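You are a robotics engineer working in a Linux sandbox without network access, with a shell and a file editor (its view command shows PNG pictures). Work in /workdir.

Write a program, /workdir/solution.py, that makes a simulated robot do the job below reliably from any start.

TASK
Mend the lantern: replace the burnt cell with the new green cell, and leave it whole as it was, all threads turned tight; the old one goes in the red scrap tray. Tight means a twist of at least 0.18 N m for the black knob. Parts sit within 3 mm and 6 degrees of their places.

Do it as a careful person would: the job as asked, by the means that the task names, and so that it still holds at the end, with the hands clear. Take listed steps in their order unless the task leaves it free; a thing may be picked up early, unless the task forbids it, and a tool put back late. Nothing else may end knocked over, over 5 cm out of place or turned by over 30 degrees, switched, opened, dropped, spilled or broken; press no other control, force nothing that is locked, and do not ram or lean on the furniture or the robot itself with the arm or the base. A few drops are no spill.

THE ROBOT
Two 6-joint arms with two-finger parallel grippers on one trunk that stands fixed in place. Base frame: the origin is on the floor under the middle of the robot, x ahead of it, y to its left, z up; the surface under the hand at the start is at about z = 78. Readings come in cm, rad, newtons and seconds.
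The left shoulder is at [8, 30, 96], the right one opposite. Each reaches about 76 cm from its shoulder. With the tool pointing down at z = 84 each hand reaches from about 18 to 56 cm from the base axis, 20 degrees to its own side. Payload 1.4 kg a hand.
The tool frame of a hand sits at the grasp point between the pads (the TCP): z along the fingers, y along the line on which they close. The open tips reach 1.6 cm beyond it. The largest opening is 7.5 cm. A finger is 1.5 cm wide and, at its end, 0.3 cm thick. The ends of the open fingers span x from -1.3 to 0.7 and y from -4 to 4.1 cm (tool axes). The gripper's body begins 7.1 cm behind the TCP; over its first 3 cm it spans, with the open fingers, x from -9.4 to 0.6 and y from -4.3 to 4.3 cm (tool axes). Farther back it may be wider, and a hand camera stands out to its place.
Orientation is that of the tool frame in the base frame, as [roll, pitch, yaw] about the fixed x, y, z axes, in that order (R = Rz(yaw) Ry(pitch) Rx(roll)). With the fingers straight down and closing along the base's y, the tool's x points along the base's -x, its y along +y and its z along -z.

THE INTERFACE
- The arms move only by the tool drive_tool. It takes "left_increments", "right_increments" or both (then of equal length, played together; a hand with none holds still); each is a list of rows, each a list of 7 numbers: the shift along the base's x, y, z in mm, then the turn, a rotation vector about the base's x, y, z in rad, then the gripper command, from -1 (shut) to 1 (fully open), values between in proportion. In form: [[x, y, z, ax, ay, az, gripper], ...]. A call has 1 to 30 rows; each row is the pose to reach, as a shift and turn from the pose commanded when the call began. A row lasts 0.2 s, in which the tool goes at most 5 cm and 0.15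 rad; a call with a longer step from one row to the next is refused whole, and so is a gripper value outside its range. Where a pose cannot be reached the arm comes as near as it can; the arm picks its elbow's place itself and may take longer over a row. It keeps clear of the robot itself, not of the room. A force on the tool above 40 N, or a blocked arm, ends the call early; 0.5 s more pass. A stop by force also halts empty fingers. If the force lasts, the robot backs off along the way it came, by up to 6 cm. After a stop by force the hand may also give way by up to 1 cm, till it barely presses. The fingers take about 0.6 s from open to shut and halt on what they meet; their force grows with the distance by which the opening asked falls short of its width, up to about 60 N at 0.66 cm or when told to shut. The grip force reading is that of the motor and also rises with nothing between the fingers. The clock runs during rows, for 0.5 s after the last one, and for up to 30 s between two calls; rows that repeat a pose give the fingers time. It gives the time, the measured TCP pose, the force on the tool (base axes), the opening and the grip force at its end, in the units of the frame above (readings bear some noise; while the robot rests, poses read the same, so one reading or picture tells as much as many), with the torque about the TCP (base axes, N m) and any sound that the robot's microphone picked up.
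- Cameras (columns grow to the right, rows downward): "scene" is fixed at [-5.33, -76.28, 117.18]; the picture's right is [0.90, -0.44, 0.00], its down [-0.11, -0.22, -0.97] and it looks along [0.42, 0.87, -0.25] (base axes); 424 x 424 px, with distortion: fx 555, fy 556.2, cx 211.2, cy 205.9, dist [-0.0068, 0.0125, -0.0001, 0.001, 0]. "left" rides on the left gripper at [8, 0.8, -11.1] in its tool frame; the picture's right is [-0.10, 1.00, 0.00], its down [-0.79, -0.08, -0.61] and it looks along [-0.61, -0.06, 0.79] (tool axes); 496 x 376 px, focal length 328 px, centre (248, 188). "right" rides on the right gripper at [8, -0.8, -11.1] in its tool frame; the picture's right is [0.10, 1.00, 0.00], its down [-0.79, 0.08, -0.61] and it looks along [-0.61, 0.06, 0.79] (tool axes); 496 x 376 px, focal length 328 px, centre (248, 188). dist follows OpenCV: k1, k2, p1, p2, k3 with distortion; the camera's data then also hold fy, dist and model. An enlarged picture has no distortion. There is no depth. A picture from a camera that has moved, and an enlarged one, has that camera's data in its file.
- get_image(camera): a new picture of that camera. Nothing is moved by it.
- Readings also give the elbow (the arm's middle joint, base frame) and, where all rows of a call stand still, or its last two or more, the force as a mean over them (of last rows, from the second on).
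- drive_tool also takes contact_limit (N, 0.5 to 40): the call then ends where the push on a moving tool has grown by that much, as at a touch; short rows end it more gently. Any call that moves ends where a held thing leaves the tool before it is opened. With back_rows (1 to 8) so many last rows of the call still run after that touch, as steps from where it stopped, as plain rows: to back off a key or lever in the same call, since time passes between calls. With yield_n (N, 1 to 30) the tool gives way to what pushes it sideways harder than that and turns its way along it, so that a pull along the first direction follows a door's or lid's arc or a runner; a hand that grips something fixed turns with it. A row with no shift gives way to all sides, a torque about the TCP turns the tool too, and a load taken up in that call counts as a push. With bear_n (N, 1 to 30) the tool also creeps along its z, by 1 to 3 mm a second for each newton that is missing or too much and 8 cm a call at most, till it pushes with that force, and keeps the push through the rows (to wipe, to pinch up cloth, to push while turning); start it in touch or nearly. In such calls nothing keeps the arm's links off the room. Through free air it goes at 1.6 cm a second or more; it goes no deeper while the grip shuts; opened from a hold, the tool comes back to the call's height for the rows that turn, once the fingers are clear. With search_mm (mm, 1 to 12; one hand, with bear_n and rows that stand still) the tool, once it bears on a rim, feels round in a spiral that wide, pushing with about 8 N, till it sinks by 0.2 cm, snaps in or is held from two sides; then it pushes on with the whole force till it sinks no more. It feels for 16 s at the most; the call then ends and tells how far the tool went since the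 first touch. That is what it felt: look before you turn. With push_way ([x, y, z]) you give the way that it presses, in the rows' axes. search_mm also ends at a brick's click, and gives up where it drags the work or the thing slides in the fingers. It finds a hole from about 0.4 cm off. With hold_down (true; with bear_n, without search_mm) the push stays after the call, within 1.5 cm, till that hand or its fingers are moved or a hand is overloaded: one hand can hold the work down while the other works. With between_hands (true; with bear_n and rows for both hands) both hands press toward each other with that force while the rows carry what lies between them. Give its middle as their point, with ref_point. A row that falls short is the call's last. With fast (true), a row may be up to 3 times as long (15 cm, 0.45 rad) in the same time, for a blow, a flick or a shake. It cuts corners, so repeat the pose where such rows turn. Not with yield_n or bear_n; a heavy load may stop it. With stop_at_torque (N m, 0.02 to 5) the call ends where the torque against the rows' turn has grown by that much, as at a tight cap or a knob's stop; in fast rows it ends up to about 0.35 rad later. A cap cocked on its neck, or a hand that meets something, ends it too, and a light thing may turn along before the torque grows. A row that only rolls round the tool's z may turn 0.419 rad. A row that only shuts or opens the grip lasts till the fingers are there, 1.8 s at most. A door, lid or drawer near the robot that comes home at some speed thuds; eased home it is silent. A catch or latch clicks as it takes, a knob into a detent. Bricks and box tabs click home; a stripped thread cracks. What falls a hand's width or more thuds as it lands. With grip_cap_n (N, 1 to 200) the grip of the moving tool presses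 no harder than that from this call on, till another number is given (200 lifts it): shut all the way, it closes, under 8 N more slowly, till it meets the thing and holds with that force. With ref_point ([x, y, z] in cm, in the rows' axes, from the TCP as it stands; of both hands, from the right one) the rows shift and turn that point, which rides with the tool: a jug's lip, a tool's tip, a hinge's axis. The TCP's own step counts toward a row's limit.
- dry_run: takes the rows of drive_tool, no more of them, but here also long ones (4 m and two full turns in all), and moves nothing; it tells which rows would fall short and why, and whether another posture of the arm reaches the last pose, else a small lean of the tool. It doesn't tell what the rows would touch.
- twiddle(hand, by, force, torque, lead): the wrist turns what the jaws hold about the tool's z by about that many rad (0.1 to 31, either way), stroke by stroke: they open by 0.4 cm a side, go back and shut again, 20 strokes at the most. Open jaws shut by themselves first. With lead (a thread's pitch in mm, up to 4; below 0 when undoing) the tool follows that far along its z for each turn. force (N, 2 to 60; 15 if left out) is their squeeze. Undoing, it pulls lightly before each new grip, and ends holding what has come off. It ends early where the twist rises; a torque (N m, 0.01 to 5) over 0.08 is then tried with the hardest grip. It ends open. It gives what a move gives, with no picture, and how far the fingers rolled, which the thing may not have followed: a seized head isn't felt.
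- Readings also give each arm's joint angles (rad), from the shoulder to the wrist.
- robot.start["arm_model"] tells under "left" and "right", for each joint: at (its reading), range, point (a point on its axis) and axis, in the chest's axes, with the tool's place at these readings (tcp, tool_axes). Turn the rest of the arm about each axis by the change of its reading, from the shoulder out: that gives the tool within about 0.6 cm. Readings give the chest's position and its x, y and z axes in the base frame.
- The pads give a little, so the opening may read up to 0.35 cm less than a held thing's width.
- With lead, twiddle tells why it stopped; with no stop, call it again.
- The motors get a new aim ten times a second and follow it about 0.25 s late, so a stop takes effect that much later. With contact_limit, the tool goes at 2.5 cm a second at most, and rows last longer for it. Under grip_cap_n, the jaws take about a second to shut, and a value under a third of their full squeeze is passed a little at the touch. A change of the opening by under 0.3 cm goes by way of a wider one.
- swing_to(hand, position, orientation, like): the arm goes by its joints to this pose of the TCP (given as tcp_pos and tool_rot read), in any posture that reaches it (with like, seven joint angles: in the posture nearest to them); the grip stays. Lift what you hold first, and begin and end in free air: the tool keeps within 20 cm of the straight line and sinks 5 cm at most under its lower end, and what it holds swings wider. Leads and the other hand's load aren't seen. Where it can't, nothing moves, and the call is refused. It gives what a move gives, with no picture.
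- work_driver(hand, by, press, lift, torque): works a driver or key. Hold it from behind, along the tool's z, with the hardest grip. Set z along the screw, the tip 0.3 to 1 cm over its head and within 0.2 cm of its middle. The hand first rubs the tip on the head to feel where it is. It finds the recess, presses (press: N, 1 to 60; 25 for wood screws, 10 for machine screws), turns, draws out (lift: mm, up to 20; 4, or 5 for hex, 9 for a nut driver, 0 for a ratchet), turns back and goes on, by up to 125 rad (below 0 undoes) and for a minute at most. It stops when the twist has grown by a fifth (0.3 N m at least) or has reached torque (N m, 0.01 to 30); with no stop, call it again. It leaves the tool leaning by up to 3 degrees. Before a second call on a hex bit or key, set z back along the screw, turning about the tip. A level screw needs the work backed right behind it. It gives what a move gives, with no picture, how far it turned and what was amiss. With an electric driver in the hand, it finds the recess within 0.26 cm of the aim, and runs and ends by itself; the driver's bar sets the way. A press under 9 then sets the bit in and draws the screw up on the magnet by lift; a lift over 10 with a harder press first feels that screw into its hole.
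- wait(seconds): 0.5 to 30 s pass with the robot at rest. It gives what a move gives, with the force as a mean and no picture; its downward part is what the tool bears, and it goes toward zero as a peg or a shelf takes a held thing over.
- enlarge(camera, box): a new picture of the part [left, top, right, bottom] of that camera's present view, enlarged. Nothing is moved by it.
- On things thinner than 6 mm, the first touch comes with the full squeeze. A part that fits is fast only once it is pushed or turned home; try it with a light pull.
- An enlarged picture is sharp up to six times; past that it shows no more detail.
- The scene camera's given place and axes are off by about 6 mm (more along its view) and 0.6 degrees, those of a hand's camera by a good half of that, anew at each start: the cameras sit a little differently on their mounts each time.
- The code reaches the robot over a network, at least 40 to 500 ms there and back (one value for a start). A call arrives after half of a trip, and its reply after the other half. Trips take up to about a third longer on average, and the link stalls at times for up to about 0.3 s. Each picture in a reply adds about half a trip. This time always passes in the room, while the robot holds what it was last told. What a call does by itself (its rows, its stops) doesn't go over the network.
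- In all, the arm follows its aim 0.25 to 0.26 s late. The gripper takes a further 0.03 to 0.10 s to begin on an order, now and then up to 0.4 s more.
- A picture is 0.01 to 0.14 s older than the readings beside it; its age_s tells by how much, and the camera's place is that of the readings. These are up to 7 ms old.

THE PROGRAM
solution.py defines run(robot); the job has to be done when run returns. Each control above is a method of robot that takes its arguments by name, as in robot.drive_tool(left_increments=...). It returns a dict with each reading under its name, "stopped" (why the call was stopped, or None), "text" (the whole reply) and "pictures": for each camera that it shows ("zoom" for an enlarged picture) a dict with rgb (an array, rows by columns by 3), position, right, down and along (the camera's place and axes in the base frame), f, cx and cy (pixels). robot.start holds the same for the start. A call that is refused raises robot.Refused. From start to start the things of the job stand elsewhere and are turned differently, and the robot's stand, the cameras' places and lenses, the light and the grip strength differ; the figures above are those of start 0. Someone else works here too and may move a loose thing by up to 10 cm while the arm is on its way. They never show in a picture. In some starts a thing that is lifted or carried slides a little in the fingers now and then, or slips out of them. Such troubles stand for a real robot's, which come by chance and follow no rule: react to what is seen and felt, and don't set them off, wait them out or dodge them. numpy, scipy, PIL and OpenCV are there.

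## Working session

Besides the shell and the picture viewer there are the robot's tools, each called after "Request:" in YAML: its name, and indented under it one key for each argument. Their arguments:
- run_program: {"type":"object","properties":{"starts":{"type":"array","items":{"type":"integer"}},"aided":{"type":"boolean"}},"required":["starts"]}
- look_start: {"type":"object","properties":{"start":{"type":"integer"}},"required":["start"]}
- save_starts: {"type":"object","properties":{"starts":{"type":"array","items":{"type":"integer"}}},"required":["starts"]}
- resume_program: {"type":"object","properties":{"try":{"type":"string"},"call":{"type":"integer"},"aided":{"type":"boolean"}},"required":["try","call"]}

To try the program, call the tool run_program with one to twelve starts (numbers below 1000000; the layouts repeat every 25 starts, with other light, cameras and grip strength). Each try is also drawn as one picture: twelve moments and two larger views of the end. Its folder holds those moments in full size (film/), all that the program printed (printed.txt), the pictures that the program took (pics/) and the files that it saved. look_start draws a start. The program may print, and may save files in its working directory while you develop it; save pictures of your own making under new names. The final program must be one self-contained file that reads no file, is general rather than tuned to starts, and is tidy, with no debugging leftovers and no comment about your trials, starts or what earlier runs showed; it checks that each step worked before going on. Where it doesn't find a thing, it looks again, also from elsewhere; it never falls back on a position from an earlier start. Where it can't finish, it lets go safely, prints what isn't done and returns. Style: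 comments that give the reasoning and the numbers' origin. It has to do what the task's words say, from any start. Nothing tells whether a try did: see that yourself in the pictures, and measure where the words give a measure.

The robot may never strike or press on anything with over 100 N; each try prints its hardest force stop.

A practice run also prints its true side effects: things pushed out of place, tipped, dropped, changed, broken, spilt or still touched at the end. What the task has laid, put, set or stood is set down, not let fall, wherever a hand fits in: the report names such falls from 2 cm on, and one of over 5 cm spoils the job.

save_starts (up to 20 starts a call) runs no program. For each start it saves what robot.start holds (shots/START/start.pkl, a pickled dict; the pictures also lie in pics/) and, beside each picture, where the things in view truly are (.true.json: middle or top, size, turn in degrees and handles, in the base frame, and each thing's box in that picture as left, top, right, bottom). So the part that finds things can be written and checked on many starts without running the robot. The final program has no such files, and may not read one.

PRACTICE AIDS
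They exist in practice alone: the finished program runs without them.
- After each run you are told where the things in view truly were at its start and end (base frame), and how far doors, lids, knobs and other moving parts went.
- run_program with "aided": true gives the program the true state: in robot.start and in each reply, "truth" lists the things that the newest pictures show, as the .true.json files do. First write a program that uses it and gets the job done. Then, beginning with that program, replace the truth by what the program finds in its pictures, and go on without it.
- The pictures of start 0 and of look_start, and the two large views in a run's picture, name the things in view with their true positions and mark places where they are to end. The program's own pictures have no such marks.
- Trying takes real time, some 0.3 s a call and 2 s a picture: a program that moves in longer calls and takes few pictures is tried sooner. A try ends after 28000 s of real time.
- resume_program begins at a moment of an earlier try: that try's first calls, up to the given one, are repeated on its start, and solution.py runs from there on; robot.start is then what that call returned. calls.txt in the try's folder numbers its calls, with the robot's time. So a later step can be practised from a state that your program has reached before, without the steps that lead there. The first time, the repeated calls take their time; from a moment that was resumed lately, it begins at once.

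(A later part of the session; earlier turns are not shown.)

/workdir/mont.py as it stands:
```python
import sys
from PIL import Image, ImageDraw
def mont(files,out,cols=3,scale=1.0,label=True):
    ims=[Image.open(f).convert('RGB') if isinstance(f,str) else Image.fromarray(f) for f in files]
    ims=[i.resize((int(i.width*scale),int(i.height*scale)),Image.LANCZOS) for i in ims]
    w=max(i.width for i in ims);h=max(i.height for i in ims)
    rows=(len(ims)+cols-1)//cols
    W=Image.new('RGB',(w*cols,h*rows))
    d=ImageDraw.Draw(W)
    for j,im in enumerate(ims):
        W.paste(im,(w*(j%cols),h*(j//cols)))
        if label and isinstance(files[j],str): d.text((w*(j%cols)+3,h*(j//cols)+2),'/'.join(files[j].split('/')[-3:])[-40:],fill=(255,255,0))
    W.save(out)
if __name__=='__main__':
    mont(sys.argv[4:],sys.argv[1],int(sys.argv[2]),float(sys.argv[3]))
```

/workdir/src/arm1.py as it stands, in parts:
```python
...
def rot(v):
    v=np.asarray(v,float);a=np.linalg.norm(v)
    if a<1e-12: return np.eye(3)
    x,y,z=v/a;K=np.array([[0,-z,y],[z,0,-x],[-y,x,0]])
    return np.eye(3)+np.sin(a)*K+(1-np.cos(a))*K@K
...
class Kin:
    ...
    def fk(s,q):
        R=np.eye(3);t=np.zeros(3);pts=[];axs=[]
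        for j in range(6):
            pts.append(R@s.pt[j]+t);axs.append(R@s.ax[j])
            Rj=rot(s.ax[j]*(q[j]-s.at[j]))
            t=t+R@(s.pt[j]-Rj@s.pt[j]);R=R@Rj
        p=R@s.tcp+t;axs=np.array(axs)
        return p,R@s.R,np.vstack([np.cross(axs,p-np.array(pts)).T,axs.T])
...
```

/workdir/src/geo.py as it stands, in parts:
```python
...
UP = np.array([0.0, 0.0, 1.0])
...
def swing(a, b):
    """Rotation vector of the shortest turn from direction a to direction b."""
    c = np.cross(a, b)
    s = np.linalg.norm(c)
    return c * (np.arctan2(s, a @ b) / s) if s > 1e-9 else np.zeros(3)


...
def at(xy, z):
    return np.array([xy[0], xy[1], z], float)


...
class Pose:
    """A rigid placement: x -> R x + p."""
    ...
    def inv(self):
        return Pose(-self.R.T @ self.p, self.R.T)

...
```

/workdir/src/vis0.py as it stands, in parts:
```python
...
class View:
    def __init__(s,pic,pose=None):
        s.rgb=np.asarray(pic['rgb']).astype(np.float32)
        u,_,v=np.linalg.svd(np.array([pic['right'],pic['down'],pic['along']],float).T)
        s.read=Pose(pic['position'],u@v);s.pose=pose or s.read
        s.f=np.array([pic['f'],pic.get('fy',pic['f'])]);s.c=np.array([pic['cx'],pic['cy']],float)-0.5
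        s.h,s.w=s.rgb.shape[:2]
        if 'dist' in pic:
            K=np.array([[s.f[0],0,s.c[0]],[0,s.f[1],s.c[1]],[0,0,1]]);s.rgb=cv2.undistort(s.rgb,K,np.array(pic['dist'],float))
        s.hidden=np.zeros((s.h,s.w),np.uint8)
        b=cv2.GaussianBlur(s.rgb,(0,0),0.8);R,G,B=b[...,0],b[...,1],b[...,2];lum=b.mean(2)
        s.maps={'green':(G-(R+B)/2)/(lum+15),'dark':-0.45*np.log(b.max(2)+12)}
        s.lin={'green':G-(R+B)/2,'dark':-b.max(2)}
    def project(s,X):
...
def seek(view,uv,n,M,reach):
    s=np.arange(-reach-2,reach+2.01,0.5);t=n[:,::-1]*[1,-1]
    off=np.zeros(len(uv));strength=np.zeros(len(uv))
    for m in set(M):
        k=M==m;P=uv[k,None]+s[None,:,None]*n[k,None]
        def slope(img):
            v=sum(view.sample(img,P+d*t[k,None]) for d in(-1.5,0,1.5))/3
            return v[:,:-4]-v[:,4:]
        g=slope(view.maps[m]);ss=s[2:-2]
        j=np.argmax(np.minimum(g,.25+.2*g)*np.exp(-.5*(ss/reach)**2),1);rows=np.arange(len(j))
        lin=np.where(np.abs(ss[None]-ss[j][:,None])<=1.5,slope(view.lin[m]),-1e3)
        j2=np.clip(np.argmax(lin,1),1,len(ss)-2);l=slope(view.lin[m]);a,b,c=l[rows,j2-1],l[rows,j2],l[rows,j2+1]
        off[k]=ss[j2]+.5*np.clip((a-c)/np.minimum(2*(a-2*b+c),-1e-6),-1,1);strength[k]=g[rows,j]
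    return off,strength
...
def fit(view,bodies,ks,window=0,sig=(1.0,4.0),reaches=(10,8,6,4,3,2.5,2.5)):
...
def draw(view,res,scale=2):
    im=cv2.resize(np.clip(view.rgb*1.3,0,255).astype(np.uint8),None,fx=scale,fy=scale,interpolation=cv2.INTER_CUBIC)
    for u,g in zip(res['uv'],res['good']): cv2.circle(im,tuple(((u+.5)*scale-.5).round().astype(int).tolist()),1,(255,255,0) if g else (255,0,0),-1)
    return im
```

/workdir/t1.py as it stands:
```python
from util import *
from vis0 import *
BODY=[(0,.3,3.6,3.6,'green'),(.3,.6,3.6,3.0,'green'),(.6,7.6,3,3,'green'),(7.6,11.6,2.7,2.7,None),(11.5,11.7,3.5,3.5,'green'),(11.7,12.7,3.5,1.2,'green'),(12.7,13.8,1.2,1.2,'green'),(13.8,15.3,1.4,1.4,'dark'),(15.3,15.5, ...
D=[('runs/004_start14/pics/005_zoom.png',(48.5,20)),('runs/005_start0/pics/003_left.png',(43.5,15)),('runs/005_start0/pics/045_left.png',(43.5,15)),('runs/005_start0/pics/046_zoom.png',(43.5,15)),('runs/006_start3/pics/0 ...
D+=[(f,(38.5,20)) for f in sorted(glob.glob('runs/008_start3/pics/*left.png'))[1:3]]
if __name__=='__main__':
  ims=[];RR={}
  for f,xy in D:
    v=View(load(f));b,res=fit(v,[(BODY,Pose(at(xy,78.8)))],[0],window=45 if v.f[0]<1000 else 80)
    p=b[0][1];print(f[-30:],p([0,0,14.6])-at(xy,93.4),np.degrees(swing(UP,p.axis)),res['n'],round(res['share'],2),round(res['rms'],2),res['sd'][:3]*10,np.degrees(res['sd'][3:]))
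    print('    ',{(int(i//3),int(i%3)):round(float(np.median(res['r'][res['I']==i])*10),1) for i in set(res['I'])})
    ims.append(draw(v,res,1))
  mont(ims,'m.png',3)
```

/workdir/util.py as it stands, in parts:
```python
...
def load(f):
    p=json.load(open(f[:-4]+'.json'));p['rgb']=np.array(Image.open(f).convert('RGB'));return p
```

View /workdir/start0/pics/000_scene.png

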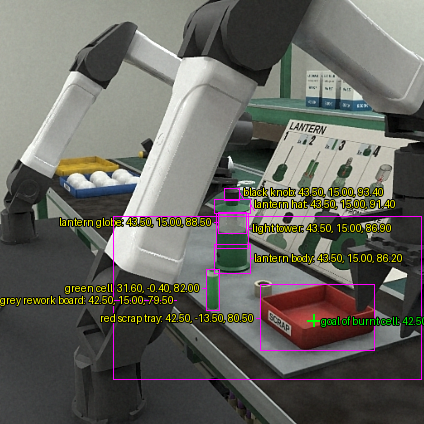

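```bash
cd /workdir; python3 mont.py m.png 3 1.2 runs/004_start14/z*.png; python3 -c "
from PIL import Image; print(Image.open('m.png').size)"; cat runs/009_start3/solution.py | sed -n '/^def run/,$p'; cat runs/009_start3/printed.txt | cut -c1-260 | head -70
```

```text
(1524, 1016)
def run(robot):
    a=A(robot)
    L=np.array([38.5,20,0])
    a.move(a.cp+[-3,0,11],ori(-10,20))
    a.move(L+[0,0,98],ori(-80,20))
    z=94.4
    for s in range(16):
        R=ori(-80,20);P=L+[0,0,z]
        a.fine(P,R,2)
        a.grip(-1,grip_cap_n=60 if s==0 else 25)
        w=np.array([0,0,-(20 if s==0 else 5),0,0,0])
        a.follow([(P,R)],w=w)
        a.follow([(P,rot(Z*np.radians(5*k))@R) for k in range(1,25)],w=w)
        R=ori(40,20)
        a.follow([(P,R)])
        r=a.truth();L[:2]=T(r,'body')['centre'][:2];z=T(r,'knob')['centre'][2]+1
        if s>1:
            a.move(P+[0,0,.6],R);r=a.truth()
            if T(r,'body')['foot_top_z'][0]<78.95 and T(r,'knob')['centre'][2]+1>z+.25: break
            a.move(P,R)
        a.grip(.15)
        a.follow([(P,rot(-Z*np.radians(7.5*k))@R) for k in range(1,17)])
    R=ori(-17,20)
    def park(p,dy,dz,top):
        a.move([*p[:2],top],a.pose()[1],speed=1);a.move([*p[:2],top],R);a.truth(N)
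        zoom(robot,[*p[:2],top-3],6)
        a.move([38,20+dy,top],R);a.move([38,20+dy,p[2]-dz+1],R);a.move([38,20+dy,p[2]-dz],R);a.grip(.9);a.truth(N)
        a.move([38,20+dy,98],R);a.move([L[0]-1,L[1],98],R)
        r=a.truth(N);zoom(robot,L+[0,0,88],7)
        L[:2]=T(r,'body')['centre'][:2]
    N=('knob','hat','globe','tower','body','cell')
    park(P,26,z-1-79.65,98)
    for zz,dy,dz,top in((93.4,18,11.5,98),(90,9,7.6,99)):
        P=L+[0,0,zz];a.grip(1);a.move(L+[0,0,97],R);a.fine(P,R,2);a.grip(-1,grip_cap_n=15);a.truth(N)
        park(P,dy,dz,top)
    pickle.dump((a.log,a.cp,a.cR),open('log.pkl','wb'))
 t 2.7 at [36.47 30.19 99.26] err [-0.26  0.08 -0.15] [0.1 0.6 0.1] e [ -7. -17.  13.   9. -16. -14.] F [4.12, -0.65, 1.78] [0.04, -0.04, 0.06] gap 7.5 0.1  
 t 6.8 at [38.44 19.93 97.88] err [-0.06 -0.07 -0.12] [-0.   0.6 -0.3] e [  7.  10. -13.   6. -12. -10.] F [-4.81, 1.04, -2.56] [0.06, -0.01, 0.05] gap 7.5 0.1  
 t 8.3 at [38.34 20.06 94.27] err [-0.16  0.06 -0.13] [ 0.4  0.2 -0. ] e [  6.  14.   7. -13.   8.  13.] F [1.44, 0.83, 0.95] [-0.05, 0.03, -0.05] gap 7.5 0.2  
 t 9.7 at [38.42 20.17 94.29] err [-0.08  0.17 -0.11] [0.3 0.2 0.1] e [ -4.  12. -17.   7. -16. -10.] F [-3.62, 0.91, -1.75] [0.02, -0.07, 0.05] gap 7.5 0.0  
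grip 11.0 2.69 53.6
 t 12.6 at [38.23 19.99 94.08] err [-0.27 -0.01 -0.32] [ 0.3  0.8 -0.4] e [ 5. 86. 48. 38. 14. -7.] F [-2.5, 1.84, 15.76] [-0.14, -0.28, 0.07] gap 2.69 54.3  
 t 18.5 at [38.3  19.43 94.15] err [-0.2  -0.57 -0.25] [-1.6  1.  -0. ] e [ 6. 84. 55. 48. 15.  6.] F [-3.02, 2.1, 17.57] [-0.32, -0.28, -0.11] gap 2.66 54.5  
 t 20.1 at [38.5  19.65 94.45] err [ 0.   -0.35  0.05] [-1.7  0.1  0.3] e [ -0. -15.   9. -10.  38. -18.] F [3.08, -2.51, 3.45] [-0.2, 0.26, 0.04] gap 2.66 54.2  
     lantern hat [38.4, 20.0, 91.5] -89.0 0 | black knob [38.4, 20.0, 93.5] 30.0 0 | lantern body [38.4, 20.0, 86.2] -90.0 0 |
grip 21.5 4.26 0.1
 t 25.9 at [38.38 19.91 94.35] err [-0.12 -0.09 -0.05] [-0.1 -0.1  0.1] e [ -5.  18. -24.  16. -13. -17.] F [-4.96, 0.37, -1.88] [0.04, -0.03, 0.08] gap 4.26 0.1  
 t 27.2 at [38.5  20.04 94.46] err [ 0.1   0.04 -0.04] [ 0.1  0.1 -0.2] e [ -2.  10. -15.  10.   9.  -9.] F [-4.78, 0.39, -2.04] [-0.03, 0.0, 0.05] gap 4.26 0.0  
 t 28.6 at [38.53 19.81 94.53] err [ 0.13 -0.19  0.03] [-0.1 -0.1 -0.1] e [  4. -20.  16. -10. -12.  11.] F [2.7, 0.07, 0.78] [0.1, 0.03, -0.02] gap 4.26 0.0  
grip 30.3 2.7 20.6
 t 31.6 at [38.46 20.02 94.43] err [ 0.06  0.02 -0.07] [ 0.  -0.1  0.1] e [ -3.   3.  24.  24.  16. -13.] F [2.95, -0.91, 5.1] [-0.02, -0.13, 0.06] gap 2.7 21.4  
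 t 37.6 at [38.58 19.52 94.53] err [ 0.18 -0.48  0.03] [-1.2 -0.4 -0.1] e [ 2. 33.  1. 34. 21.  8.] F [-3.98, 2.49, 2.75] [-0.27, -0.14, -0.12] gap 2.7 26.6  
 t 38.9 at [38.7  19.71 94.58] err [ 0.3  -0.29  0.08] [-1.1 -0.4  0.2] e [ -1.  10. -11.  20.  25. -15.] F [-3.24, 1.37, 0.13] [-0.14, -0.15, 0.01] gap 2.7 26.2  
     lantern hat [38.5, 19.9, 91.5] -89.0 0 | black knob [38.5, 19.9, 93.5] 151.0 0 | lantern body [38.4, 19.9, 86.2] -89.0 0 |
grip 40.4 4.3 0.0
 t 44.8 at [38.1  20.07 94.49] err [-0.3   0.07 -0.01] [ 0.3 -0.   0.1] e [ -5.  24. -26.  14. -19. -16.] F [-4.99, 0.2, -2.06] [0.06, -0.03, 0.08] gap 4.3 0.1  
 t 46.1 at [38.05 19.97 94.41] err [-0.35  0.07 -0.09] [ 0.1  0.3 -0. ] e [ -3.  20. -25.  12. -18. -15.] F [-4.53, 0.82, -1.86] [0.03, -0.03, 0.02] gap 4.3 0.0  
 t 47.5 at [38.23 19.92 94.19] err [-0.17  0.02 -0.31] [ 0.1  0.4 -0. ] e [ -4.  16. -23.  -5. -17. -14.] F [-4.49, 0.44, -1.52] [0.04, 0.08, 0.04] gap 4.3 0.0  
grip 49.4 2.72 21.3
 t 50.7 at [38.41 19.89 94.24] err [ 0.01 -0.01 -0.26] [ 0.1 -0.1 -0. ] e [-5.  3. -5. 32. 14. 11.] F [-0.64, -0.33, 0.02] [-0.1, -0.13, -0.07] gap 2.72 20.8  
 t 56.7 at [38.64 19.45 94.29] err [ 0.24 -0.45 -0.21] [-1.2 -0.4  0.1] e [ 4. 33.  0. 43. 21.  6.] F [-3.8, 2.39, 1.89] [-0.2, -0.19, -0.11] gap 2.7 25.9  
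 t 58.0 at [38.75 19.69 94.44] err [ 0.35 -0.21 -0.06] [-1.1 -0.6  0.1] e [  1. -17. -15.  32.  25. -14.] F [-1.74, 0.28, -3.51] [-0.18, -0.14, 0.04] gap 2.7 25.8  
     lantern hat [38.5, 19.9, 91.5] -88.0 1 | black knob [38.5, 19.8, 93.6] -88.0 1 | lantern body [38.4, 19.9, 86.2] -88.0 1 |
 t 59.7 at [38.09 19.82 94.53] err [-0.31 -0.08 -0.57] [-0.1  0.8  0.1] e [  3. -21. -28.  18.  15.   6.] F [-1.96, 1.46, -5.18] [-0.08, -0.04, -0.07] gap 2.7 26.7  
     lantern hat [37.7, 20.3, 91.6] -88.0 3 | black knob [37.7, 20.2, 93.7] -87.0 3 | lantern body [37.4, 20.4, 86.4] -88.0 3 |
 t 61.4 at [38.14 20.   94.52] err [-0.26  0.1   0.02] [-0.   0.7 -0. ] e [  2. -16.  12. -20.  19. -11.] F [1.83, -1.19, 0.0] [-0.09, 0.07, 0.03] gap 2.7 25.7  
grip 62.5 4.3 0.1
 t 66.9 at [38.24 19.69 94.48] err [-0.16 -0.21 -0.02] [-0.  0. -0.] e [ -6.  21. -29.  20. -18. -19.] F [-5.14, 0.42, -2.04] [0.06, 0.0, 0.06] gap 4.3 0.0  
 t 68.2 at [38.33 19.62 94.66] err [-0.07 -0.28  0.06] [-0.3 -0.  -0.7] e [ -4.  20. -26.  17. -12. -11.] F [-5.08, 0.24, -1.96] [0.0, -0.04, 0.06] gap 4.3 0.0  
 t 69.6 at [38.34 19.64 94.43] err [-0.06 -0.26 -0.17] [ 0.1  0.3 -0.4] e [ -6.  13.  11. -16.  14.   7.] F [-1.26, 0.33, 1.52] [-0.02, 0.03, -0.03] gap 4.3 0.3  
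grip 71.5 2.54 21.0
 t 73.0 at [38.05 19.59 94.37] err [-0.35 -0.31 -0.23] [-0.3  1.  -0.3] e [ -5.  -2.  25.  19.   2. -15.] F [2.76, -1.37, 5.3] [0.07, -0.13, 0.05] gap 2.53 20.3  
 t 78.9 at [38.13 20.06 94.41] err [-0.27  0.16 -0.19] [ 0.1  1.3 -0.4] e [ 8. 26. -5. 13. 14. 18.] F [-4.22, 2.89, 1.41] [-0.19, -0.05, -0.07] gap 2.51 25.9  
 t 80.3 at [38.17 20.11 94.5 ] err [-0.23  0.21 -0.1 ] [ 0.2  0.9 -0.1] e [  8. -19.  11. -28.  17.  14.] F [3.24, -0.4, 1.37] [-0.08, 0.09, -0.07] gap 2.51 26.1  
     lantern hat [37.0, 19.9, 91.6] -72.0 2 | black knob [37.0, 19.8, 93.7] 33.0 3 | lantern body [36.8, 20.0, 86.3] -72.0 2 |
 t 81.9 at [38.15 20.19 94.95] err [-0.25  0.29 -0.25] [0.5 1.1 0.3] e [  8. -26. -26.   4.  12.  11.] F [-0.83, 1.16, -5.38] [-0.08, -0.04, -0.06] gap 2.51 25.2  
     lantern hat [37.0, 20.0, 92.0] -72.0 3 | black knob [37.0, 19.9, 94.1] 34.0 3 | lantern body [36.8, 20.1, 86.7] -72.0 3 |
 t 83.6 at [38.28 20.09 94.53] err [-0.12  0.19 -0.07] [ 0.2  0.5 -0.1] e [  7. -19.   9. -21. -14.  -6.] F [3.97, -1.08, 0.04] [0.04, -0.02, 0.03] gap 2.51 26.1  
grip 84.8 4.3 0.2
 t 89.1 at [38.62 19.17 94.94] err [ 0.22 -0.73  0.34] [-1.2 -0.6 -0.1] e [ -9.  16. -16.  17.   2. -21.] F [-4.82, -0.56, -1.98] [0.01, -0.03, 0.08] gap 4.3 0.0  
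 t 90.6 at [37.05 19.83 94.85] err [ 0.25 -0.17  0.15] [-0.2 -1.1 -0.5] e [ -3. -11.   5.  -5.  11. -11.] F [4.01, -0.93, 1.32] [-0.08, 0.1, 0.04] gap 4.3 0.1  
 t 92.0 at [36.7  19.99 94.69] err [-0.1  -0.01 -0.01] [ 0.2  0.4 -0.1] e [ -1.  12. -15.   5.  -4.  12.] F [-3.26, 0.78, -1.61] [0.01, -0.1, -0.03] gap 4.3 0.1  
grip 93.9 2.72 21.1
 t 95.2 at [36.86 19.96 94.73] err [ 0.06 -0.04  0.03] [ 0.1 -0.1 -0.2] e [ 0.  4. 27. -1.  3. 13.] F [2.96, -0.54, 4.46] [-0.01, 0.19, -0.09] gap 2.7 20.8  
 t 101.2 at [37.22 20.01 94.78] err [0.42 0.01 0.08] [-0.8 -0.9  0.2] e [ 8. 36. -2. 38. 13. 17.] F [-3.65, 2.89, 3.74] [-0.22, -0.13, -0.11] gap 2.69 26.0  
 t 102.5 at [37.27 20.   94.82] err [0.47 0.   0.12] [-0.7 -0.9  0.8] e [  7.  13. -13.  22.  15.   5.] F [-2.65, 2.58, -0.06] [-0.11, -0.1, -0.06] gap 2.69 26.0  
     lantern hat [36.9, 20.1, 91.5] -71.0 0 | black knob [36.9, 20.2, 93.6] 154.0 0 | lantern body [36.8, 20.2, 86.2] -71.0 0 |
 t 104.2 at [36.61 20.23 94.97] err [-0.19  0.23 -0.33] [-0.1  0.6  0.5] e [  6. -14. -25.  20.  19. -15.] F [-2.14, 1.31, -2.28] [-0.07, -0.15, 0.02] gap 2.69 26.1  
     lantern hat [36.1, 20.4, 91.6] -71.0 2 | black knob [36.2, 20.5, 93.7] 154.0 2 | lantern body [35.9, 20.6, 86.3] -71.0 2 |
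 t 105.9 at [36.58 20.25 94.91] err [-0.22  0.25  0.21] [ 0.1  0.8 -0.1] e [  6.  14.  15. -29.  18.  -6.] F [0.77, -0.37, 4.33] [-0.12, 0.05, 0.02] gap 2.69 26.0  
grip 107.0 4.29 0.0
 t 111.4 at [36.55 19.98 94.81] err [-0.25 -0.02  0.11] [ 0.6 -0.1  0.1] e [ -7.  22. -27.  17. -15. -17.] F [-4.58, -0.1, -2.15] [0.01, -0.05, 0.05] gap 4.29 0.0  
 t 112.7 at [36.62 20.01 94.84] err [-0.18 -0.19  0.24] [ 0.1 -0.  -0.2] e [ -7.  18. -18. -17. -14. -19.] F [-4.44, -0.08, -1.58] [0.08, 0.04, 0.07] gap 4.3 0.1  
 t 114.1 at [36.62 19.96 94.8 ] err [-0.18 -0.24  0.2 ] [-0.1 -0.  -0.7] e [ -6.  18.   8. -16. -11. -13.] F [-1.88, -0.46, 1.35] [0.09, 0.0, 0.07] gap 4.3 0.6  
grip 116.0 2.46 25.0
 t 117.3 at [36.51 19.88 94.73] err [-0.29 -0.32  0.13] [-0.4  0.5 -0.5] e [ -6.  33.  27. -12.  30.   7.] F [-1.63, -0.45, 6.25] [-0.02, -0.08, -0.05] gap 2.46 25.0  
 t 123.3 at [36.87 20.76 94.79] err [0.07 0.56 0.19] [0.7 0.3 0.2] e [11. 30.  1. 14. -1. 18.] F [-3.46, 3.51, 3.33] [-0.18, -0.07, -0.11] gap 2.32 24.6  
 t 124.6 at [36.86 20.76 94.86] err [0.06 0.56 0.26] [0.7 0.3 0.3] e [ 11. -14.  18. -25. -19.  15.] F [2.36, 0.68, 3.26] [0.02, 0.05, -0.05] gap 2.3 24.4  
     lantern hat [35.7, 20.5, 91.5] -67.0 1 | black knob [35.7, 20.5, 93.7] -86.0 1 | lantern body [35.6, 20.5, 86.2] -68.0 1 |
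 t 127.0 at [37.04 20.48 95.53] err [0.24 0.28 0.33] [ 0.5 -0.1  0.2] e [  5. -18.  -8.   5. -19.  11.] F [-1.14, 1.55, -3.39] [-0.04, 0.02, -0.01] gap 0.0 41.2 stopped in row 3 (left hand): the held thing left the tool; the commanded pose is now the measured 
     lantern hat [35.4, 19.7, 91.7] -71.0 4 | black knob [35.4, 19.7, 93.8] -95.0 4 | lantern body [35.6, 20.1, 86.4] -71.0 4 |
 t 128.7 at [37.53 20.54 94.87] err [0.73 0.34 0.27] [ 0.5 -1.5  0.4] e [  7. -14.  15.   6. -28.  12.] F [2.88, -0.24, 3.37] [-0.01, 0.05, 0.0] gap 0.0 41.4  
grip 130.4 4.34 0.0
 t 135.0 at [36.55 20.48 93.79] err [-0.25  0.28 -0.81] [ 0.4 -1.4 -0.6] e [  1.  39. -76.  64. -23.  -3.] F [-4.78, -0.11, -1.86] [0.02, -0.05, 0.04] gap 4.34 0.0  
 t 136.3 at [36.18 20.48 94.81] err [ 0.58 -0.02  0.11] [-0.6 -2.9 -0.5] e [  5.  11. -39.  57. -20.  20.] F [3.48, -1.45, 1.05] [0.08, -0.09, -0.03] gap 4.34 0.1  
 t 137.7 at [35.29 20.71 94.6 ] err [-0.31  0.21 -0.1 ] [-0.2 -0.7 -0.5] e [  3.  36. -42.  58. -18.  20.] F [1.26, -0.64, 1.2] [0.07, -0.05, -0.02] gap 4.34 0.1  
```

View /workdir/m.png

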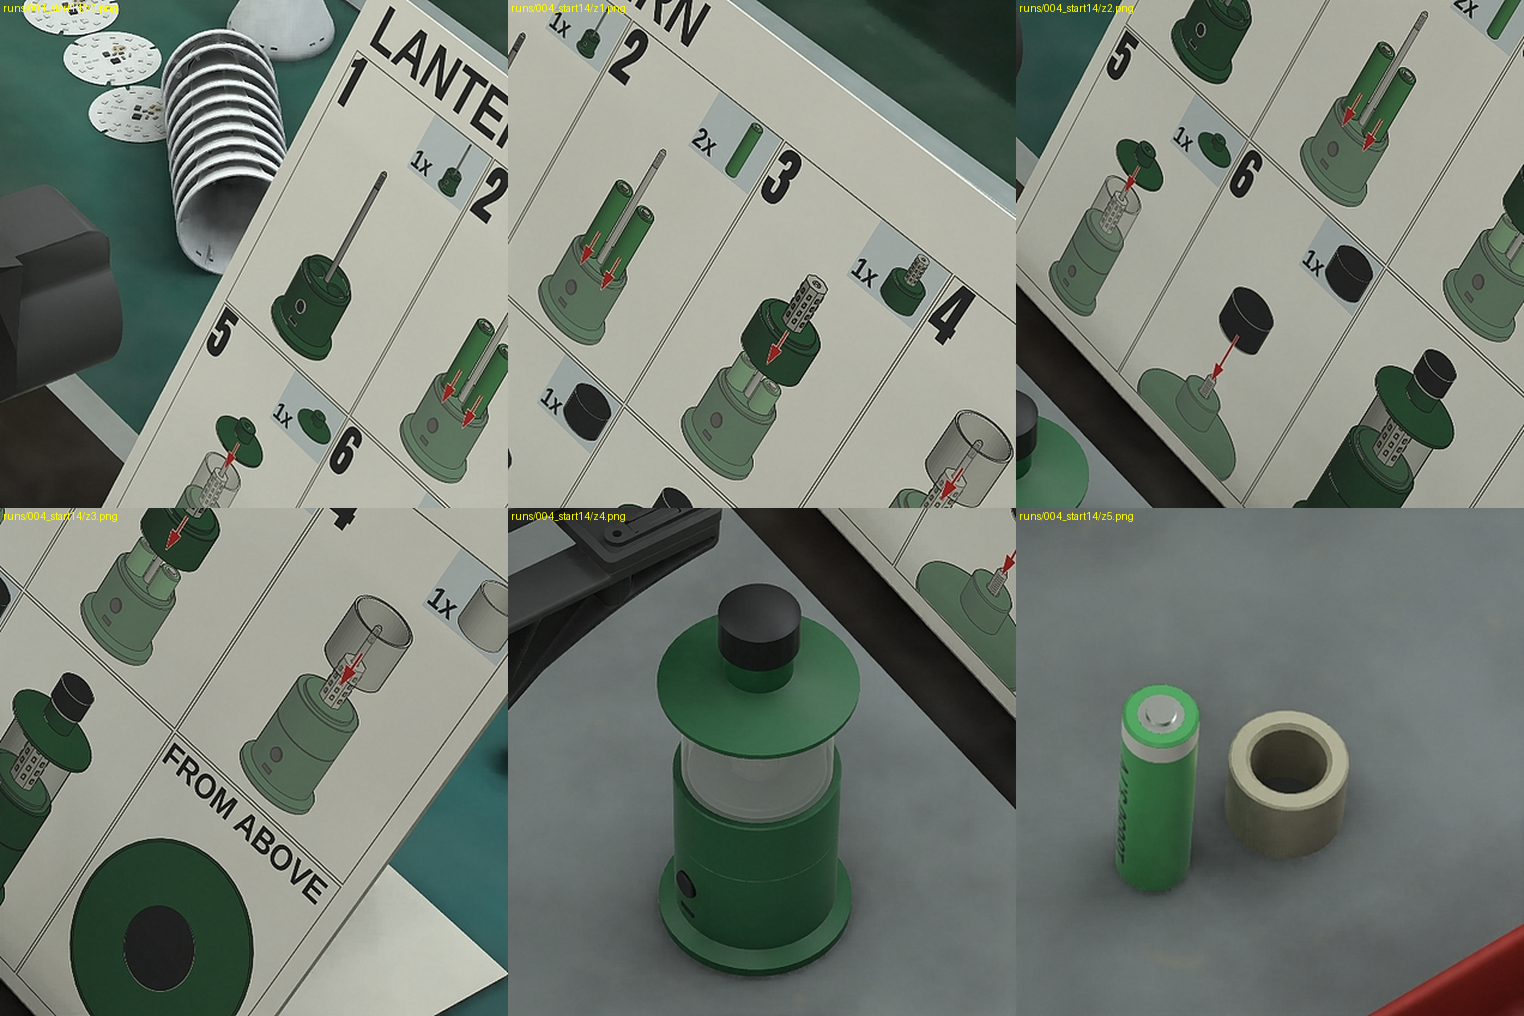

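```bash
cd /workdir; cat util.py; cat > t4.py <<'E'
from util import *
from vis0 import *
from t3 import tool,mask
ALL=pickle.load(open('all010.pkl','rb'))
# rings: name -> (z,r)
P=dict(z1=.3,z2=.6,zs=7.2,zs2=7.6,rs2=2.75,zh0=11.57,zh1=11.75,zn=12.7,rn=1.2,zk0=13.8,zk1=15.2,rf=3.6,rb=3.0,rh=3.5,rk=1.4,zk2=15.5,z0=0.)
def prof(P):
    p=type('o',(),P)
    return [(p.z0,p.z1,p.rf,p.rf,'green'),(p.z1,p.z2,p.rf,p.rb,'green'),(p.z2,p.zs,p.rb,p.rb,'green'),(p.zs,p.zs2,p.rb,p.rs2,'green'),(p.zs2,p.zh0,2.7,2.7,None),(p.zh0,p.zh1,p.rh,p.rh,'green'),(p.zh1,p.zn,p.rh,p.rn,'green'),(p.zn,p.zk0,p.rn,p.rn,'green'),(p.zk0,p.zk1,p.rk,p.rk,'dark'),(p.zk1,p.zk2,p.rk,.3,'dark')]
keys=list(P)
for it in range(4):
    B=prof(P);A=np.array([b[:4] for b in B]);D=[]
    for k in keys:
        Q=dict(P);Q[k]+=1;D.append(np.array([b[:4] for b in prof(Q)])-A)
    D=np.array(D)
    H=np.zeros((len(keys)+2,)*2);g=np.zeros(len(keys)+2);rms=[]
    for st,(s,L,rows) in ALL.items():
        for o in rows:
            b,res=fit(o['view'],[(B,o['pose'])],[0],sig=(2,8),reaches=(5,4,3,2.5));o['pose']=po=b[0][1];o['res']=res
            i,e=res['I']//3,res['I']%3;x=po.inv()(res['X']);N=res['N']@po.R
            nr=(N[:,:2]*x[:,:2]).sum(1)/np.hypot(x[:,0],x[:,1]);nz=N[:,2];ee=np.minimum(e,1)
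            Jp=(D[:,i,ee]*nz+D[:,i,2+ee]*nr).T*res['px'][:,None]
            Jp=np.c_[Jp,i<8,i>=8]
            w=res['w'];J=res['J'];r=res['r']*res['px']
            Jp=Jp-J@np.linalg.solve(J.T@(J*w[:,None])+1e-3*np.eye(5),J.T@(Jp*w[:,None]))
            H+=Jp.T@(Jp*w[:,None]);g+=Jp.T@(w*r);rms.append(res['rms'])
    pri=np.array([1e7 if k in('rb','z0','zk2') else 30 for k in keys]+[1,1])
    d=np.linalg.solve(H+np.diag(pri),g)
    for k,x in zip(keys,d):P[k]+=x
    print(np.mean(rms).round(3),{k:round(float(v),3) for k,v in P.items()},d[-2:])
pickle.dump(ALL,open('all010b.pkl','wb'))
mont([draw(o['view'],o['res'],2) for o in ALL[2][2] if o['view'].f[0]>400],'m.png',2,.75)
E
time python3 t4.py
```

```text
import sys,json,glob,pickle,numpy as np
sys.path.insert(0,'/workdir/src')
from PIL import Image
from mont import mont
np.set_printoptions(precision=2,suppress=True,linewidth=200)
def load(f):
    p=json.load(open(f[:-4]+'.json'));p['rgb']=np.array(Image.open(f).convert('RGB'));return p
0.459 {'z1': 0.218, 'z2': 0.6, 'zs': 7.253, 'zs2': 7.621, 'rs2': 2.791, 'zh0': 11.683, 'zh1': 11.789, 'zn': 12.716, 'rn': 1.194, 'zk0': 13.791, 'zk1': 15.16, 'rf': 3.613, 'rb': 3.0, 'rh': 3.479, 'rk': 1.377, 'zk2': 15.5, 'z0': -0.0} [-0.31 -0.09]
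0.417 {'z1': 0.163, 'z2': 0.6, 'zs': 7.28, 'zs2': 7.63, 'rs2': 2.833, 'zh0': 11.766, 'zh1': 11.813, 'zn': 12.712, 'rn': 1.19, 'zk0': 13.787, 'zk1': 15.158, 'rf': 3.619, 'rb': 3.0, 'rh': 3.47, 'rk': 1.374, 'zk2': 15.5, 'z0': -0.0} [-0.25 -0.16]
0.393 {'z1': 0.123, 'z2': 0.6, 'zs': 7.291, 'zs2': 7.595, 'rs2': 2.869, 'zh0': 11.789, 'zh1': 11.812, 'zn': 12.688, 'rn': 1.184, 'zk0': 13.772, 'zk1': 15.146, 'rf': 3.624, 'rb': 3.0, 'rh': 3.466, 'rk': 1.374, 'zk2': 15.5, 'z0': -0.0} [-0.26 -0.18]
0.385 {'z1': 0.091, 'z2': 0.6, 'zs': 7.291, 'zs2': 7.509, 'rs2': 2.916, 'zh0': 11.789, 'zh1': 11.798, 'zn': 12.653, 'rn': 1.183, 'zk0': 13.75, 'zk1': 15.126, 'rf': 3.627, 'rb': 3.0, 'rh': 3.463, 'rk': 1.372, 'zk2': 15.5, 'z0': 0.0} [-0.28 -0.17]
real	0m10.622s
user	0m9.279s
sys	0m1.362s
```

View /workdir/m.png

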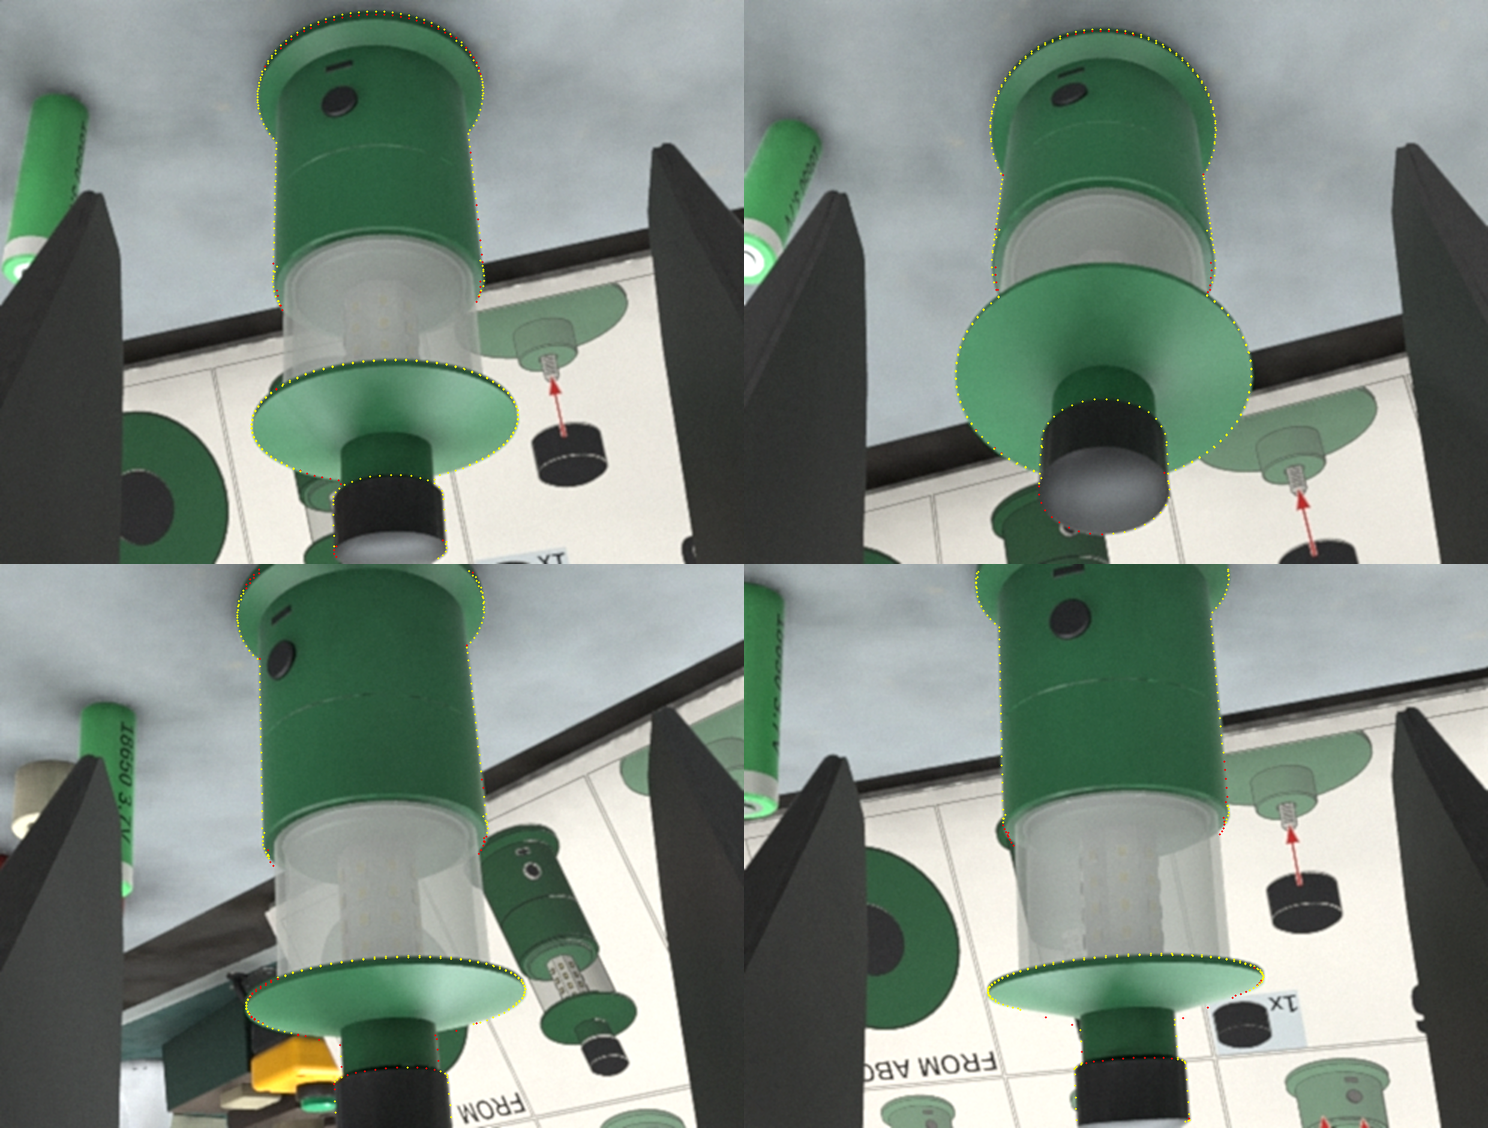

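```bash
cd /workdir; python3 - <<'E'
s=open('src/vis0.py').read()
old=s[s.index("        lin=np.where(np.abs(ss[None]"):s.index("        off[k]=ss[j2]")]
new='''        l=np.linalg.norm(slope(view.soft),axis=2)
        j2=np.clip(np.argmax(np.where(np.abs(ss[None]-ss[j][:,None])<=1.5,l,0),1),1,len(ss)-2);a,b,c=l[rows,j2-1],l[rows,j2],l[rows,j2+1]
'''
s=s.replace(old,new).replace("        s.lin={'green':G-(R+B)/2,'dark':-b.max(2)}","        s.soft=cv2.GaussianBlur(s.rgb,(0,0),0.5)")
open('src/vis0.py','w').write(s)
s=open('t4.py').read()
s=s.replace("keys=list(P)","keys=list(P)\nfor st,(s,L,rows) in ALL.items():\n    for o in rows: o['view'].soft=cv2.GaussianBlur(o['view'].rgb,(0,0),.5)").replace('range(4)','range(6)')
open('t4.py','w').write(s)
E
time python3 t4.py
cat > t5.py <<'E'
from util import *
from vis0 import *
from arm1 import Kin
from scipy.optimize import least_squares
ALL=pickle.load(open('all010b.pkl','rb'))
for st,(s,L,rows) in ALL.items():
    K=Kin(s['arm_model']['left'],np.array([0,0,96.]))
    for o in rows:
        o['m']=o['view'].read.inv()@o['pose'];o['mount']=o['T'].inv()@o['view'].read
    def grav(q):
        # torque of the links beyond each joint, from point masses at elbow, wrist, gripper
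        R=np.eye(3);t=np.zeros(3);pts=[];axs=[]
        for j in range(6):
            pts.append(R@K.pt[j]+t);axs.append(R@K.ax[j]);Rj=rot(K.ax[j]*(q[j]-K.at[j]));t=t+R@(K.pt[j]-Rj@K.pt[j]);R=R@Rj
        T=Pose(R@K.tcp+t,R@K.R)
        M=[((pts[1]+pts[2])/2,1.4,1),((pts[2]+pts[3])/2,1.0,2),((pts[3]+pts[4])/2,.45,3),(pts[5],.4,4),(T([-3.5,0,-9]),.6,5)]
        return np.array([sum(axs[j]@np.cross((p-pts[j])/100,[0,0,-9.81*m]) for p,m,k in M if k>=j) for j in range(6)])
    for o in rows:o['g']=grav(o['q']);o['d']=np.tanh((o['qc']-o['q'])/.005)
    if st==0:print(np.array([o['g'] for o in rows]).T)
    def resid(x,show=False):
        out=[]
        for o in rows:
            p,R,_=K.fk(o['q']+x[:6]+x[14:20]*o['g']+x[20:26]*o['d']+x[26:32]*np.sign(o['g']));C=Pose(p,R)@o['mount']@Pose(x[6:9],rot(x[9:12]));P=C@o['m']
            out.append(np.r_[P([0,0,9])-at(L[:2]+x[12:14],87.8),np.degrees(swing(UP,P.axis))[:2]])
        out=np.array(out)
        if show:return out
        return np.r_[(out/[.1,.1,.1,.3,.3]).ravel(),x/sig]
    for name,fl,bl,bg in(('off',1e-6,1e-6,1e-6),('flex',1,1e-6,1e-6),('flex+dir',1,.01,1e-6),('all',1,.01,.01)):
        sig=np.r_[[.04]*6,[.35]*3,[.008]*3,1e-3,1e-3,np.array([.005,.005,.005,.02,.02,.02])*fl,[bl]*6,[bg]*6]
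        x=least_squares(resid,np.zeros(32),x_scale=sig).x;r=resid(x,True)
        print(st,name,'rms',np.sqrt((r**2).mean(0)),'dq',np.degrees(x[:6]),'mount',x[6:9],np.degrees(x[9:12]),'flex',np.degrees(x[14:20]),'dir',np.degrees(x[20:26]),'bg',np.degrees(x[26:32]))
    if st==0:
        for o,e in zip(rows,r):print(o['key'],int(o['view'].f[0]),e)
E
python3 t5.py
```

```text
0.456 {'z1': 0.261, 'z2': 0.6, 'zs': 7.261, 'zs2': 7.624, 'rs2': 2.802, 'zh0': 11.672, 'zh1': 11.802, 'zn': 12.733, 'rn': 1.197, 'zk0': 13.818, 'zk1': 15.18, 'rf': 3.622, 'rb': 3.0, 'rh': 3.492, 'rk': 1.379, 'zk2': 15.5, 'z0': -0.0} [-0.4  -0.13]
0.434 {'z1': 0.199, 'z2': 0.6, 'zs': 7.311, 'zs2': 7.628, 'rs2': 2.85, 'zh0': 11.768, 'zh1': 11.847, 'zn': 12.762, 'rn': 1.195, 'zk0': 13.837, 'zk1': 15.205, 'rf': 3.64, 'rb': 3.0, 'rh': 3.491, 'rk': 1.378, 'zk2': 15.5, 'z0': -0.0} [-0.32 -0.23]
0.433 {'z1': 0.134, 'z2': 0.6, 'zs': 7.327, 'zs2': 7.552, 'rs2': 2.914, 'zh0': 11.815, 'zh1': 11.855, 'zn': 12.752, 'rn': 1.191, 'zk0': 13.832, 'zk1': 15.207, 'rf': 3.656, 'rb': 3.0, 'rh': 3.492, 'rk': 1.379, 'zk2': 15.5, 'z0': -0.0} [-0.29 -0.22]
0.418 {'z1': 0.05, 'z2': 0.6, 'zs': 7.31, 'zs2': 7.46, 'rs2': 2.962, 'zh0': 11.814, 'zh1': 11.835, 'zn': 12.723, 'rn': 1.189, 'zk0': 13.808, 'zk1': 15.188, 'rf': 3.671, 'rb': 3.0, 'rh': 3.494, 'rk': 1.378, 'zk2': 15.5, 'z0': -0.0} [-0.26 -0.19]
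0.379 {'z1': 0.017, 'z2': 0.6, 'zs': 7.317, 'zs2': 7.426, 'rs2': 2.984, 'zh0': 11.829, 'zh1': 11.838, 'zn': 12.712, 'rn': 1.188, 'zk0': 13.808, 'zk1': 15.192, 'rf': 3.679, 'rb': 3.0, 'rh': 3.498, 'rk': 1.377, 'zk2': 15.5, 'z0': -0.0} [-0.24 -0.16]
0.365 {'z1': 0.005, 'z2': 0.6, 'zs': 7.323, 'zs2': 7.407, 'rs2': 2.996, 'zh0': 11.837, 'zh1': 11.841, 'zn': 12.704, 'rn': 1.188, 'zk0': 13.809, 'zk1': 15.197, 'rf': 3.685, 'rb': 3.0, 'rh': 3.501, 'rk': 1.377, 'zk2': 15.5, 'z0': -0.0} [-0.24 -0.15]
[[ 0.    0.    0.    0.    0.    0.    0.    0.    0.    0.    0.    0.    0.    0.    0.    0.    0.    0.    0.    0.    0.  ]
 [ 3.83  3.83  7.5   7.5   7.83  8.6   9.42  7.73  4.62  4.62  2.54  2.54  3.91  4.24  7.15  8.77  8.08  7.58  7.49  3.98  3.87]
 [ 5.34  5.34  4.86  4.86  4.87  4.93  5.03  4.97  5.21  5.21  5.48  5.48  5.32  5.22  4.97  4.96  4.85  4.87  4.85  5.02  5.34]
 [ 0.54  0.54  0.03  0.03  0.05  0.13  0.26  0.16  0.55  0.55  0.87  0.87  0.52  0.57  0.17  0.17  0.03  0.05  0.03  0.26  0.54]
 [ 0.01  0.01 -0.   -0.   -0.03 -0.05 -0.05  0.14  0.18  0.18  0.01  0.01  0.   -0.17 -0.15  0.05  0.05  0.03 -0.01  0.01  0.  ]
 [-0.   -0.    0.    0.    0.    0.    0.01 -0.    0.    0.   -0.   -0.    0.   -0.    0.   -0.    0.   -0.    0.   -0.    0.  ]]
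0 off rms [0.41 0.3  0.82 0.78 0.85] dq [-2.29  4.29 -3.33  6.22 -0.86  1.2 ] mount [0.43 1.   0.66] [ 1.5   0.07 -0.05] flex [-0. -0.  0.  0. -0.  0.] dir [-0. -0.  0. -0.  0. -0.] bg [ 0.  0. -0.  0.  0.  0.]
0 flex rms [0.23 0.25 0.19 0.61 0.83] dq [-2.24  8.82 -8.74  8.05 -0.72  0.23] mount [0.51 0.34 0.87] [ 0.51  0.07 -0.17] flex [ 0.   -0.49  0.51  0.71 -0.97  0.05] dir [-0. -0.  0. -0.  0. -0.] bg [-0.  0. -0.  0.  0. -0.]
0 flex+dir rms [0.21 0.2  0.16 0.57 0.79] dq [-2.36  8.99 -9.3   8.33 -0.76 -0.  ] mount [0.49 0.32 0.83] [ 0.39  0.04 -0.17] flex [-0.   -0.49  0.58  0.29  0.39  0.05] dir [-0.42 -0.13 -0.1  -0.21 -0.11 -0.51] bg [ 0.  0. -0.  0. -0. -0.]
0 all rms [0.21 0.19 0.16 0.55 0.79] dq [-2.35  8.58 -8.81  7.85 -0.73 -0.14] mount [0.52 0.34 0.82] [ 0.31  0.04 -0.16] flex [ 0.   -0.5   0.6   0.22  1.5   0.06] dir [-0.44 -0.11 -0.09 -0.21 -0.13 -0.51] bg [-0.    0.54 -0.55  0.49 -0.15 -0.17]
(0, 20, 30) 328 [ 0.17  0.2  -0.03  0.12  0.89]
(0, 20, 30) 705 [ 0.18  0.19 -0.05  0.18  0.91]
(0, 0, 28) 328 [ 0.06  0.08 -0.2  -0.24 -0.52]
(0, 0, 28) 705 [ 0.05  0.08 -0.18 -0.33 -0.73]
(-30, 0, 28) 328 [-0.06 -0.12 -0.29  0.09 -0.66]
(-60, 0, 28) 328 [-0.35 -0.08 -0.2   0.05 -1.07]
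(-85, 0, 28) 328 [-0.61 -0.08 -0.14  0.1  -1.36]
(-60, 20, 28) 328 [-0.2   0.28  0.08 -0.88 -0.89]
(-30, 30, 28) 328 [ 0.03  0.3   0.2  -0.78  0.09]
(-30, 30, 28) 705 [ 0.02  0.31  0.2  -0.71  0.04]
(0, 35, 28) 328 [0.02 0.06 0.2  0.45 0.96]
(0, 35, 28) 705 [-0.18  0.16  0.22 -0.53 -0.86]
(0, 20, 30) 328 [ 0.2  -0.06 -0.03  0.16  0.44]
(30, 30, 28) 328 [ 0.02 -0.42  0.22  1.27 -0.09]
(60, 20, 28) 328 [-0.14 -0.39  0.19  0.18 -1.  ]
(85, 0, 28) 328 [-0.44  0.1  -0.06 -1.04 -1.01]
(60, 0, 28) 328 [-0.15  0.01 -0.04 -0.85 -0.7 ]
(30, 0, 28) 328 [-0.07 -0.02 -0.12 -0.26 -0.23]
(0, 0, 28) 328 [-0.07 -0.02 -0.1  -0.05 -0.25]
(0, 10, 36) 328 [ 0.14 -0.03 -0.17  0.32  1.11]
(0, 20, 30) 328 [ 0.01  0.   -0.02  0.41  0.8 ]
1 off rms [0.05 0.07 0.08 0.33 0.5 ] dq [ 0.05 -0.61  1.14 -0.77  0.99  5.23] mount [-0.28  0.91  0.15] [1.02 0.15 0.02] flex [-0.  0.  0.  0.  0.  0.] dir [-0. -0.  0. -0.  0.  0.] bg [-0. -0.  0. -0.  0.  0.]
1 flex rms [0.08 0.07 0.06 0.17 0.29] dq [ 0.03 -1.39  2.3   0.08  0.94  5.26] mount [-0.3   0.51  0.57] [0.93 0.19 0.05] flex [ 0.    0.09 -0.44  1.82  2.51  0.  ] dir [-0. -0.  0. -0.  0. -0.] bg [-0. -0.  0.  0.  0.  0.]
1 flex+dir rms [0.06 0.02 0.06 0.15 0.28] dq [-0.08 -1.28  2.1   0.17  0.85  4.99] mount [-0.31  0.49  0.57] [0.9  0.17 0.04] flex [-0.    0.08 -0.41  1.65  2.61 -0.  ] dir [-0.18 -0.05 -0.06 -0.11 -0.1  -0.  ] bg [-0. -0.  0.  0.  0. -0.]
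1 all rms [0.06 0.03 0.06 0.14 0.28] dq [-0.08 -1.21  1.99  0.17  0.86  5.01] mount [-0.31  0.49  0.57] [0.92 0.17 0.04] flex [ 0.    0.08 -0.42  1.66  2.37  0.  ] dir [-0.17 -0.05 -0.06 -0.11 -0.09  0.02] bg [-0.   -0.08  0.12  0.01  0.03 -0.03]
2 off rms [0.06 0.11 0.08 0.37 0.54] dq [ 0.34 -0.2   0.68 -0.73  0.34  0.22] mount [0.05 0.51 0.14] [ 0.8  -0.06 -0.03] flex [-0. -0.  0.  0.  0. -0.] dir [-0. -0.  0. -0.  0.  0.] bg [ 0. -0.  0. -0.  0. -0.]
2 flex rms [0.08 0.12 0.07 0.22 0.28] dq [ 0.32 -1.1   1.21  0.01  0.29  0.2 ] mount [0.03 0.11 0.56] [ 0.75 -0.01 -0.01] flex [ 0.    0.08 -0.31  1.86  2.53  0.  ] dir [-0. -0.  0. -0.  0.  0.] bg [ 0. -0.  0.  0.  0. -0.]
2 flex+dir rms [0.06 0.04 0.07 0.2  0.29] dq [ 0.27 -1.05  0.95  0.03  0.25  0.11] mount [-0.01  0.11  0.54] [ 0.74 -0.03 -0.  ] flex [ 0.    0.08 -0.26  1.78  2.6  -0.  ] dir [-0.23 -0.04 -0.04 -0.06 -0.09 -0.12] bg [-0. -0.  0.  0.  0. -0.]
2 all rms [0.06 0.05 0.07 0.2  0.29] dq [ 0.27 -1.    0.9   0.03  0.24  0.05] mount [-0.01  0.11  0.54] [ 0.75 -0.03 -0.  ] flex [-0.    0.08 -0.27  1.77  2.45 -0.  ] dir [-0.22 -0.04 -0.04 -0.06 -0.08 -0.12] bg [ 0.   -0.06  0.06  0.    0.02 -0.08]
8 off rms [0.16 0.14 0.3  0.4  0.56] dq [-0.09  1.42 -0.86  1.9  -0.01 -0.03] mount [0.29 0.83 0.74] [ 1.48  0.15 -0.02] flex [ 0. -0.  0.  0. -0. -0.] dir [-0. -0.  0. -0.  0.  0.] bg [ 0.  0. -0.  0.  0.  0.]
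8 flex rms [0.1  0.13 0.08 0.3  0.27] dq [-0.12  2.68 -2.63  3.08 -0.03 -0.22] mount [0.29 0.35 1.08] [1.06 0.17 0.02] flex [-0.   -0.15  0.02  1.25  0.95 -0.  ] dir [-0. -0.  0. -0.  0.  0.] bg [ 0.  0. -0.  0.  0. -0.]
8 flex+dir rms [0.08 0.09 0.05 0.26 0.25] dq [-0.28  2.74 -3.11  3.16 -0.15 -0.46] mount [0.26 0.34 1.03] [1.02 0.16 0.03] flex [-0.   -0.14  0.1   0.99  1.05 -0.  ] dir [-0.3  -0.11 -0.07 -0.11 -0.16 -0.17] bg [-0.  0. -0.  0. -0. -0.]
8 all rms [0.08 0.09 0.05 0.26 0.25] dq [-0.28  2.6  -2.96  2.99 -0.15 -0.48] mount [0.26 0.34 1.03] [1.   0.16 0.03] flex [ 0.   -0.14  0.11  0.97  1.32 -0.  ] dir [-0.31 -0.11 -0.07 -0.11 -0.16 -0.19] bg [ 0.    0.16 -0.19  0.19 -0.04 -0.04]
real	0m13.435s
user	0m12.367s
sys	0m1.177s
```

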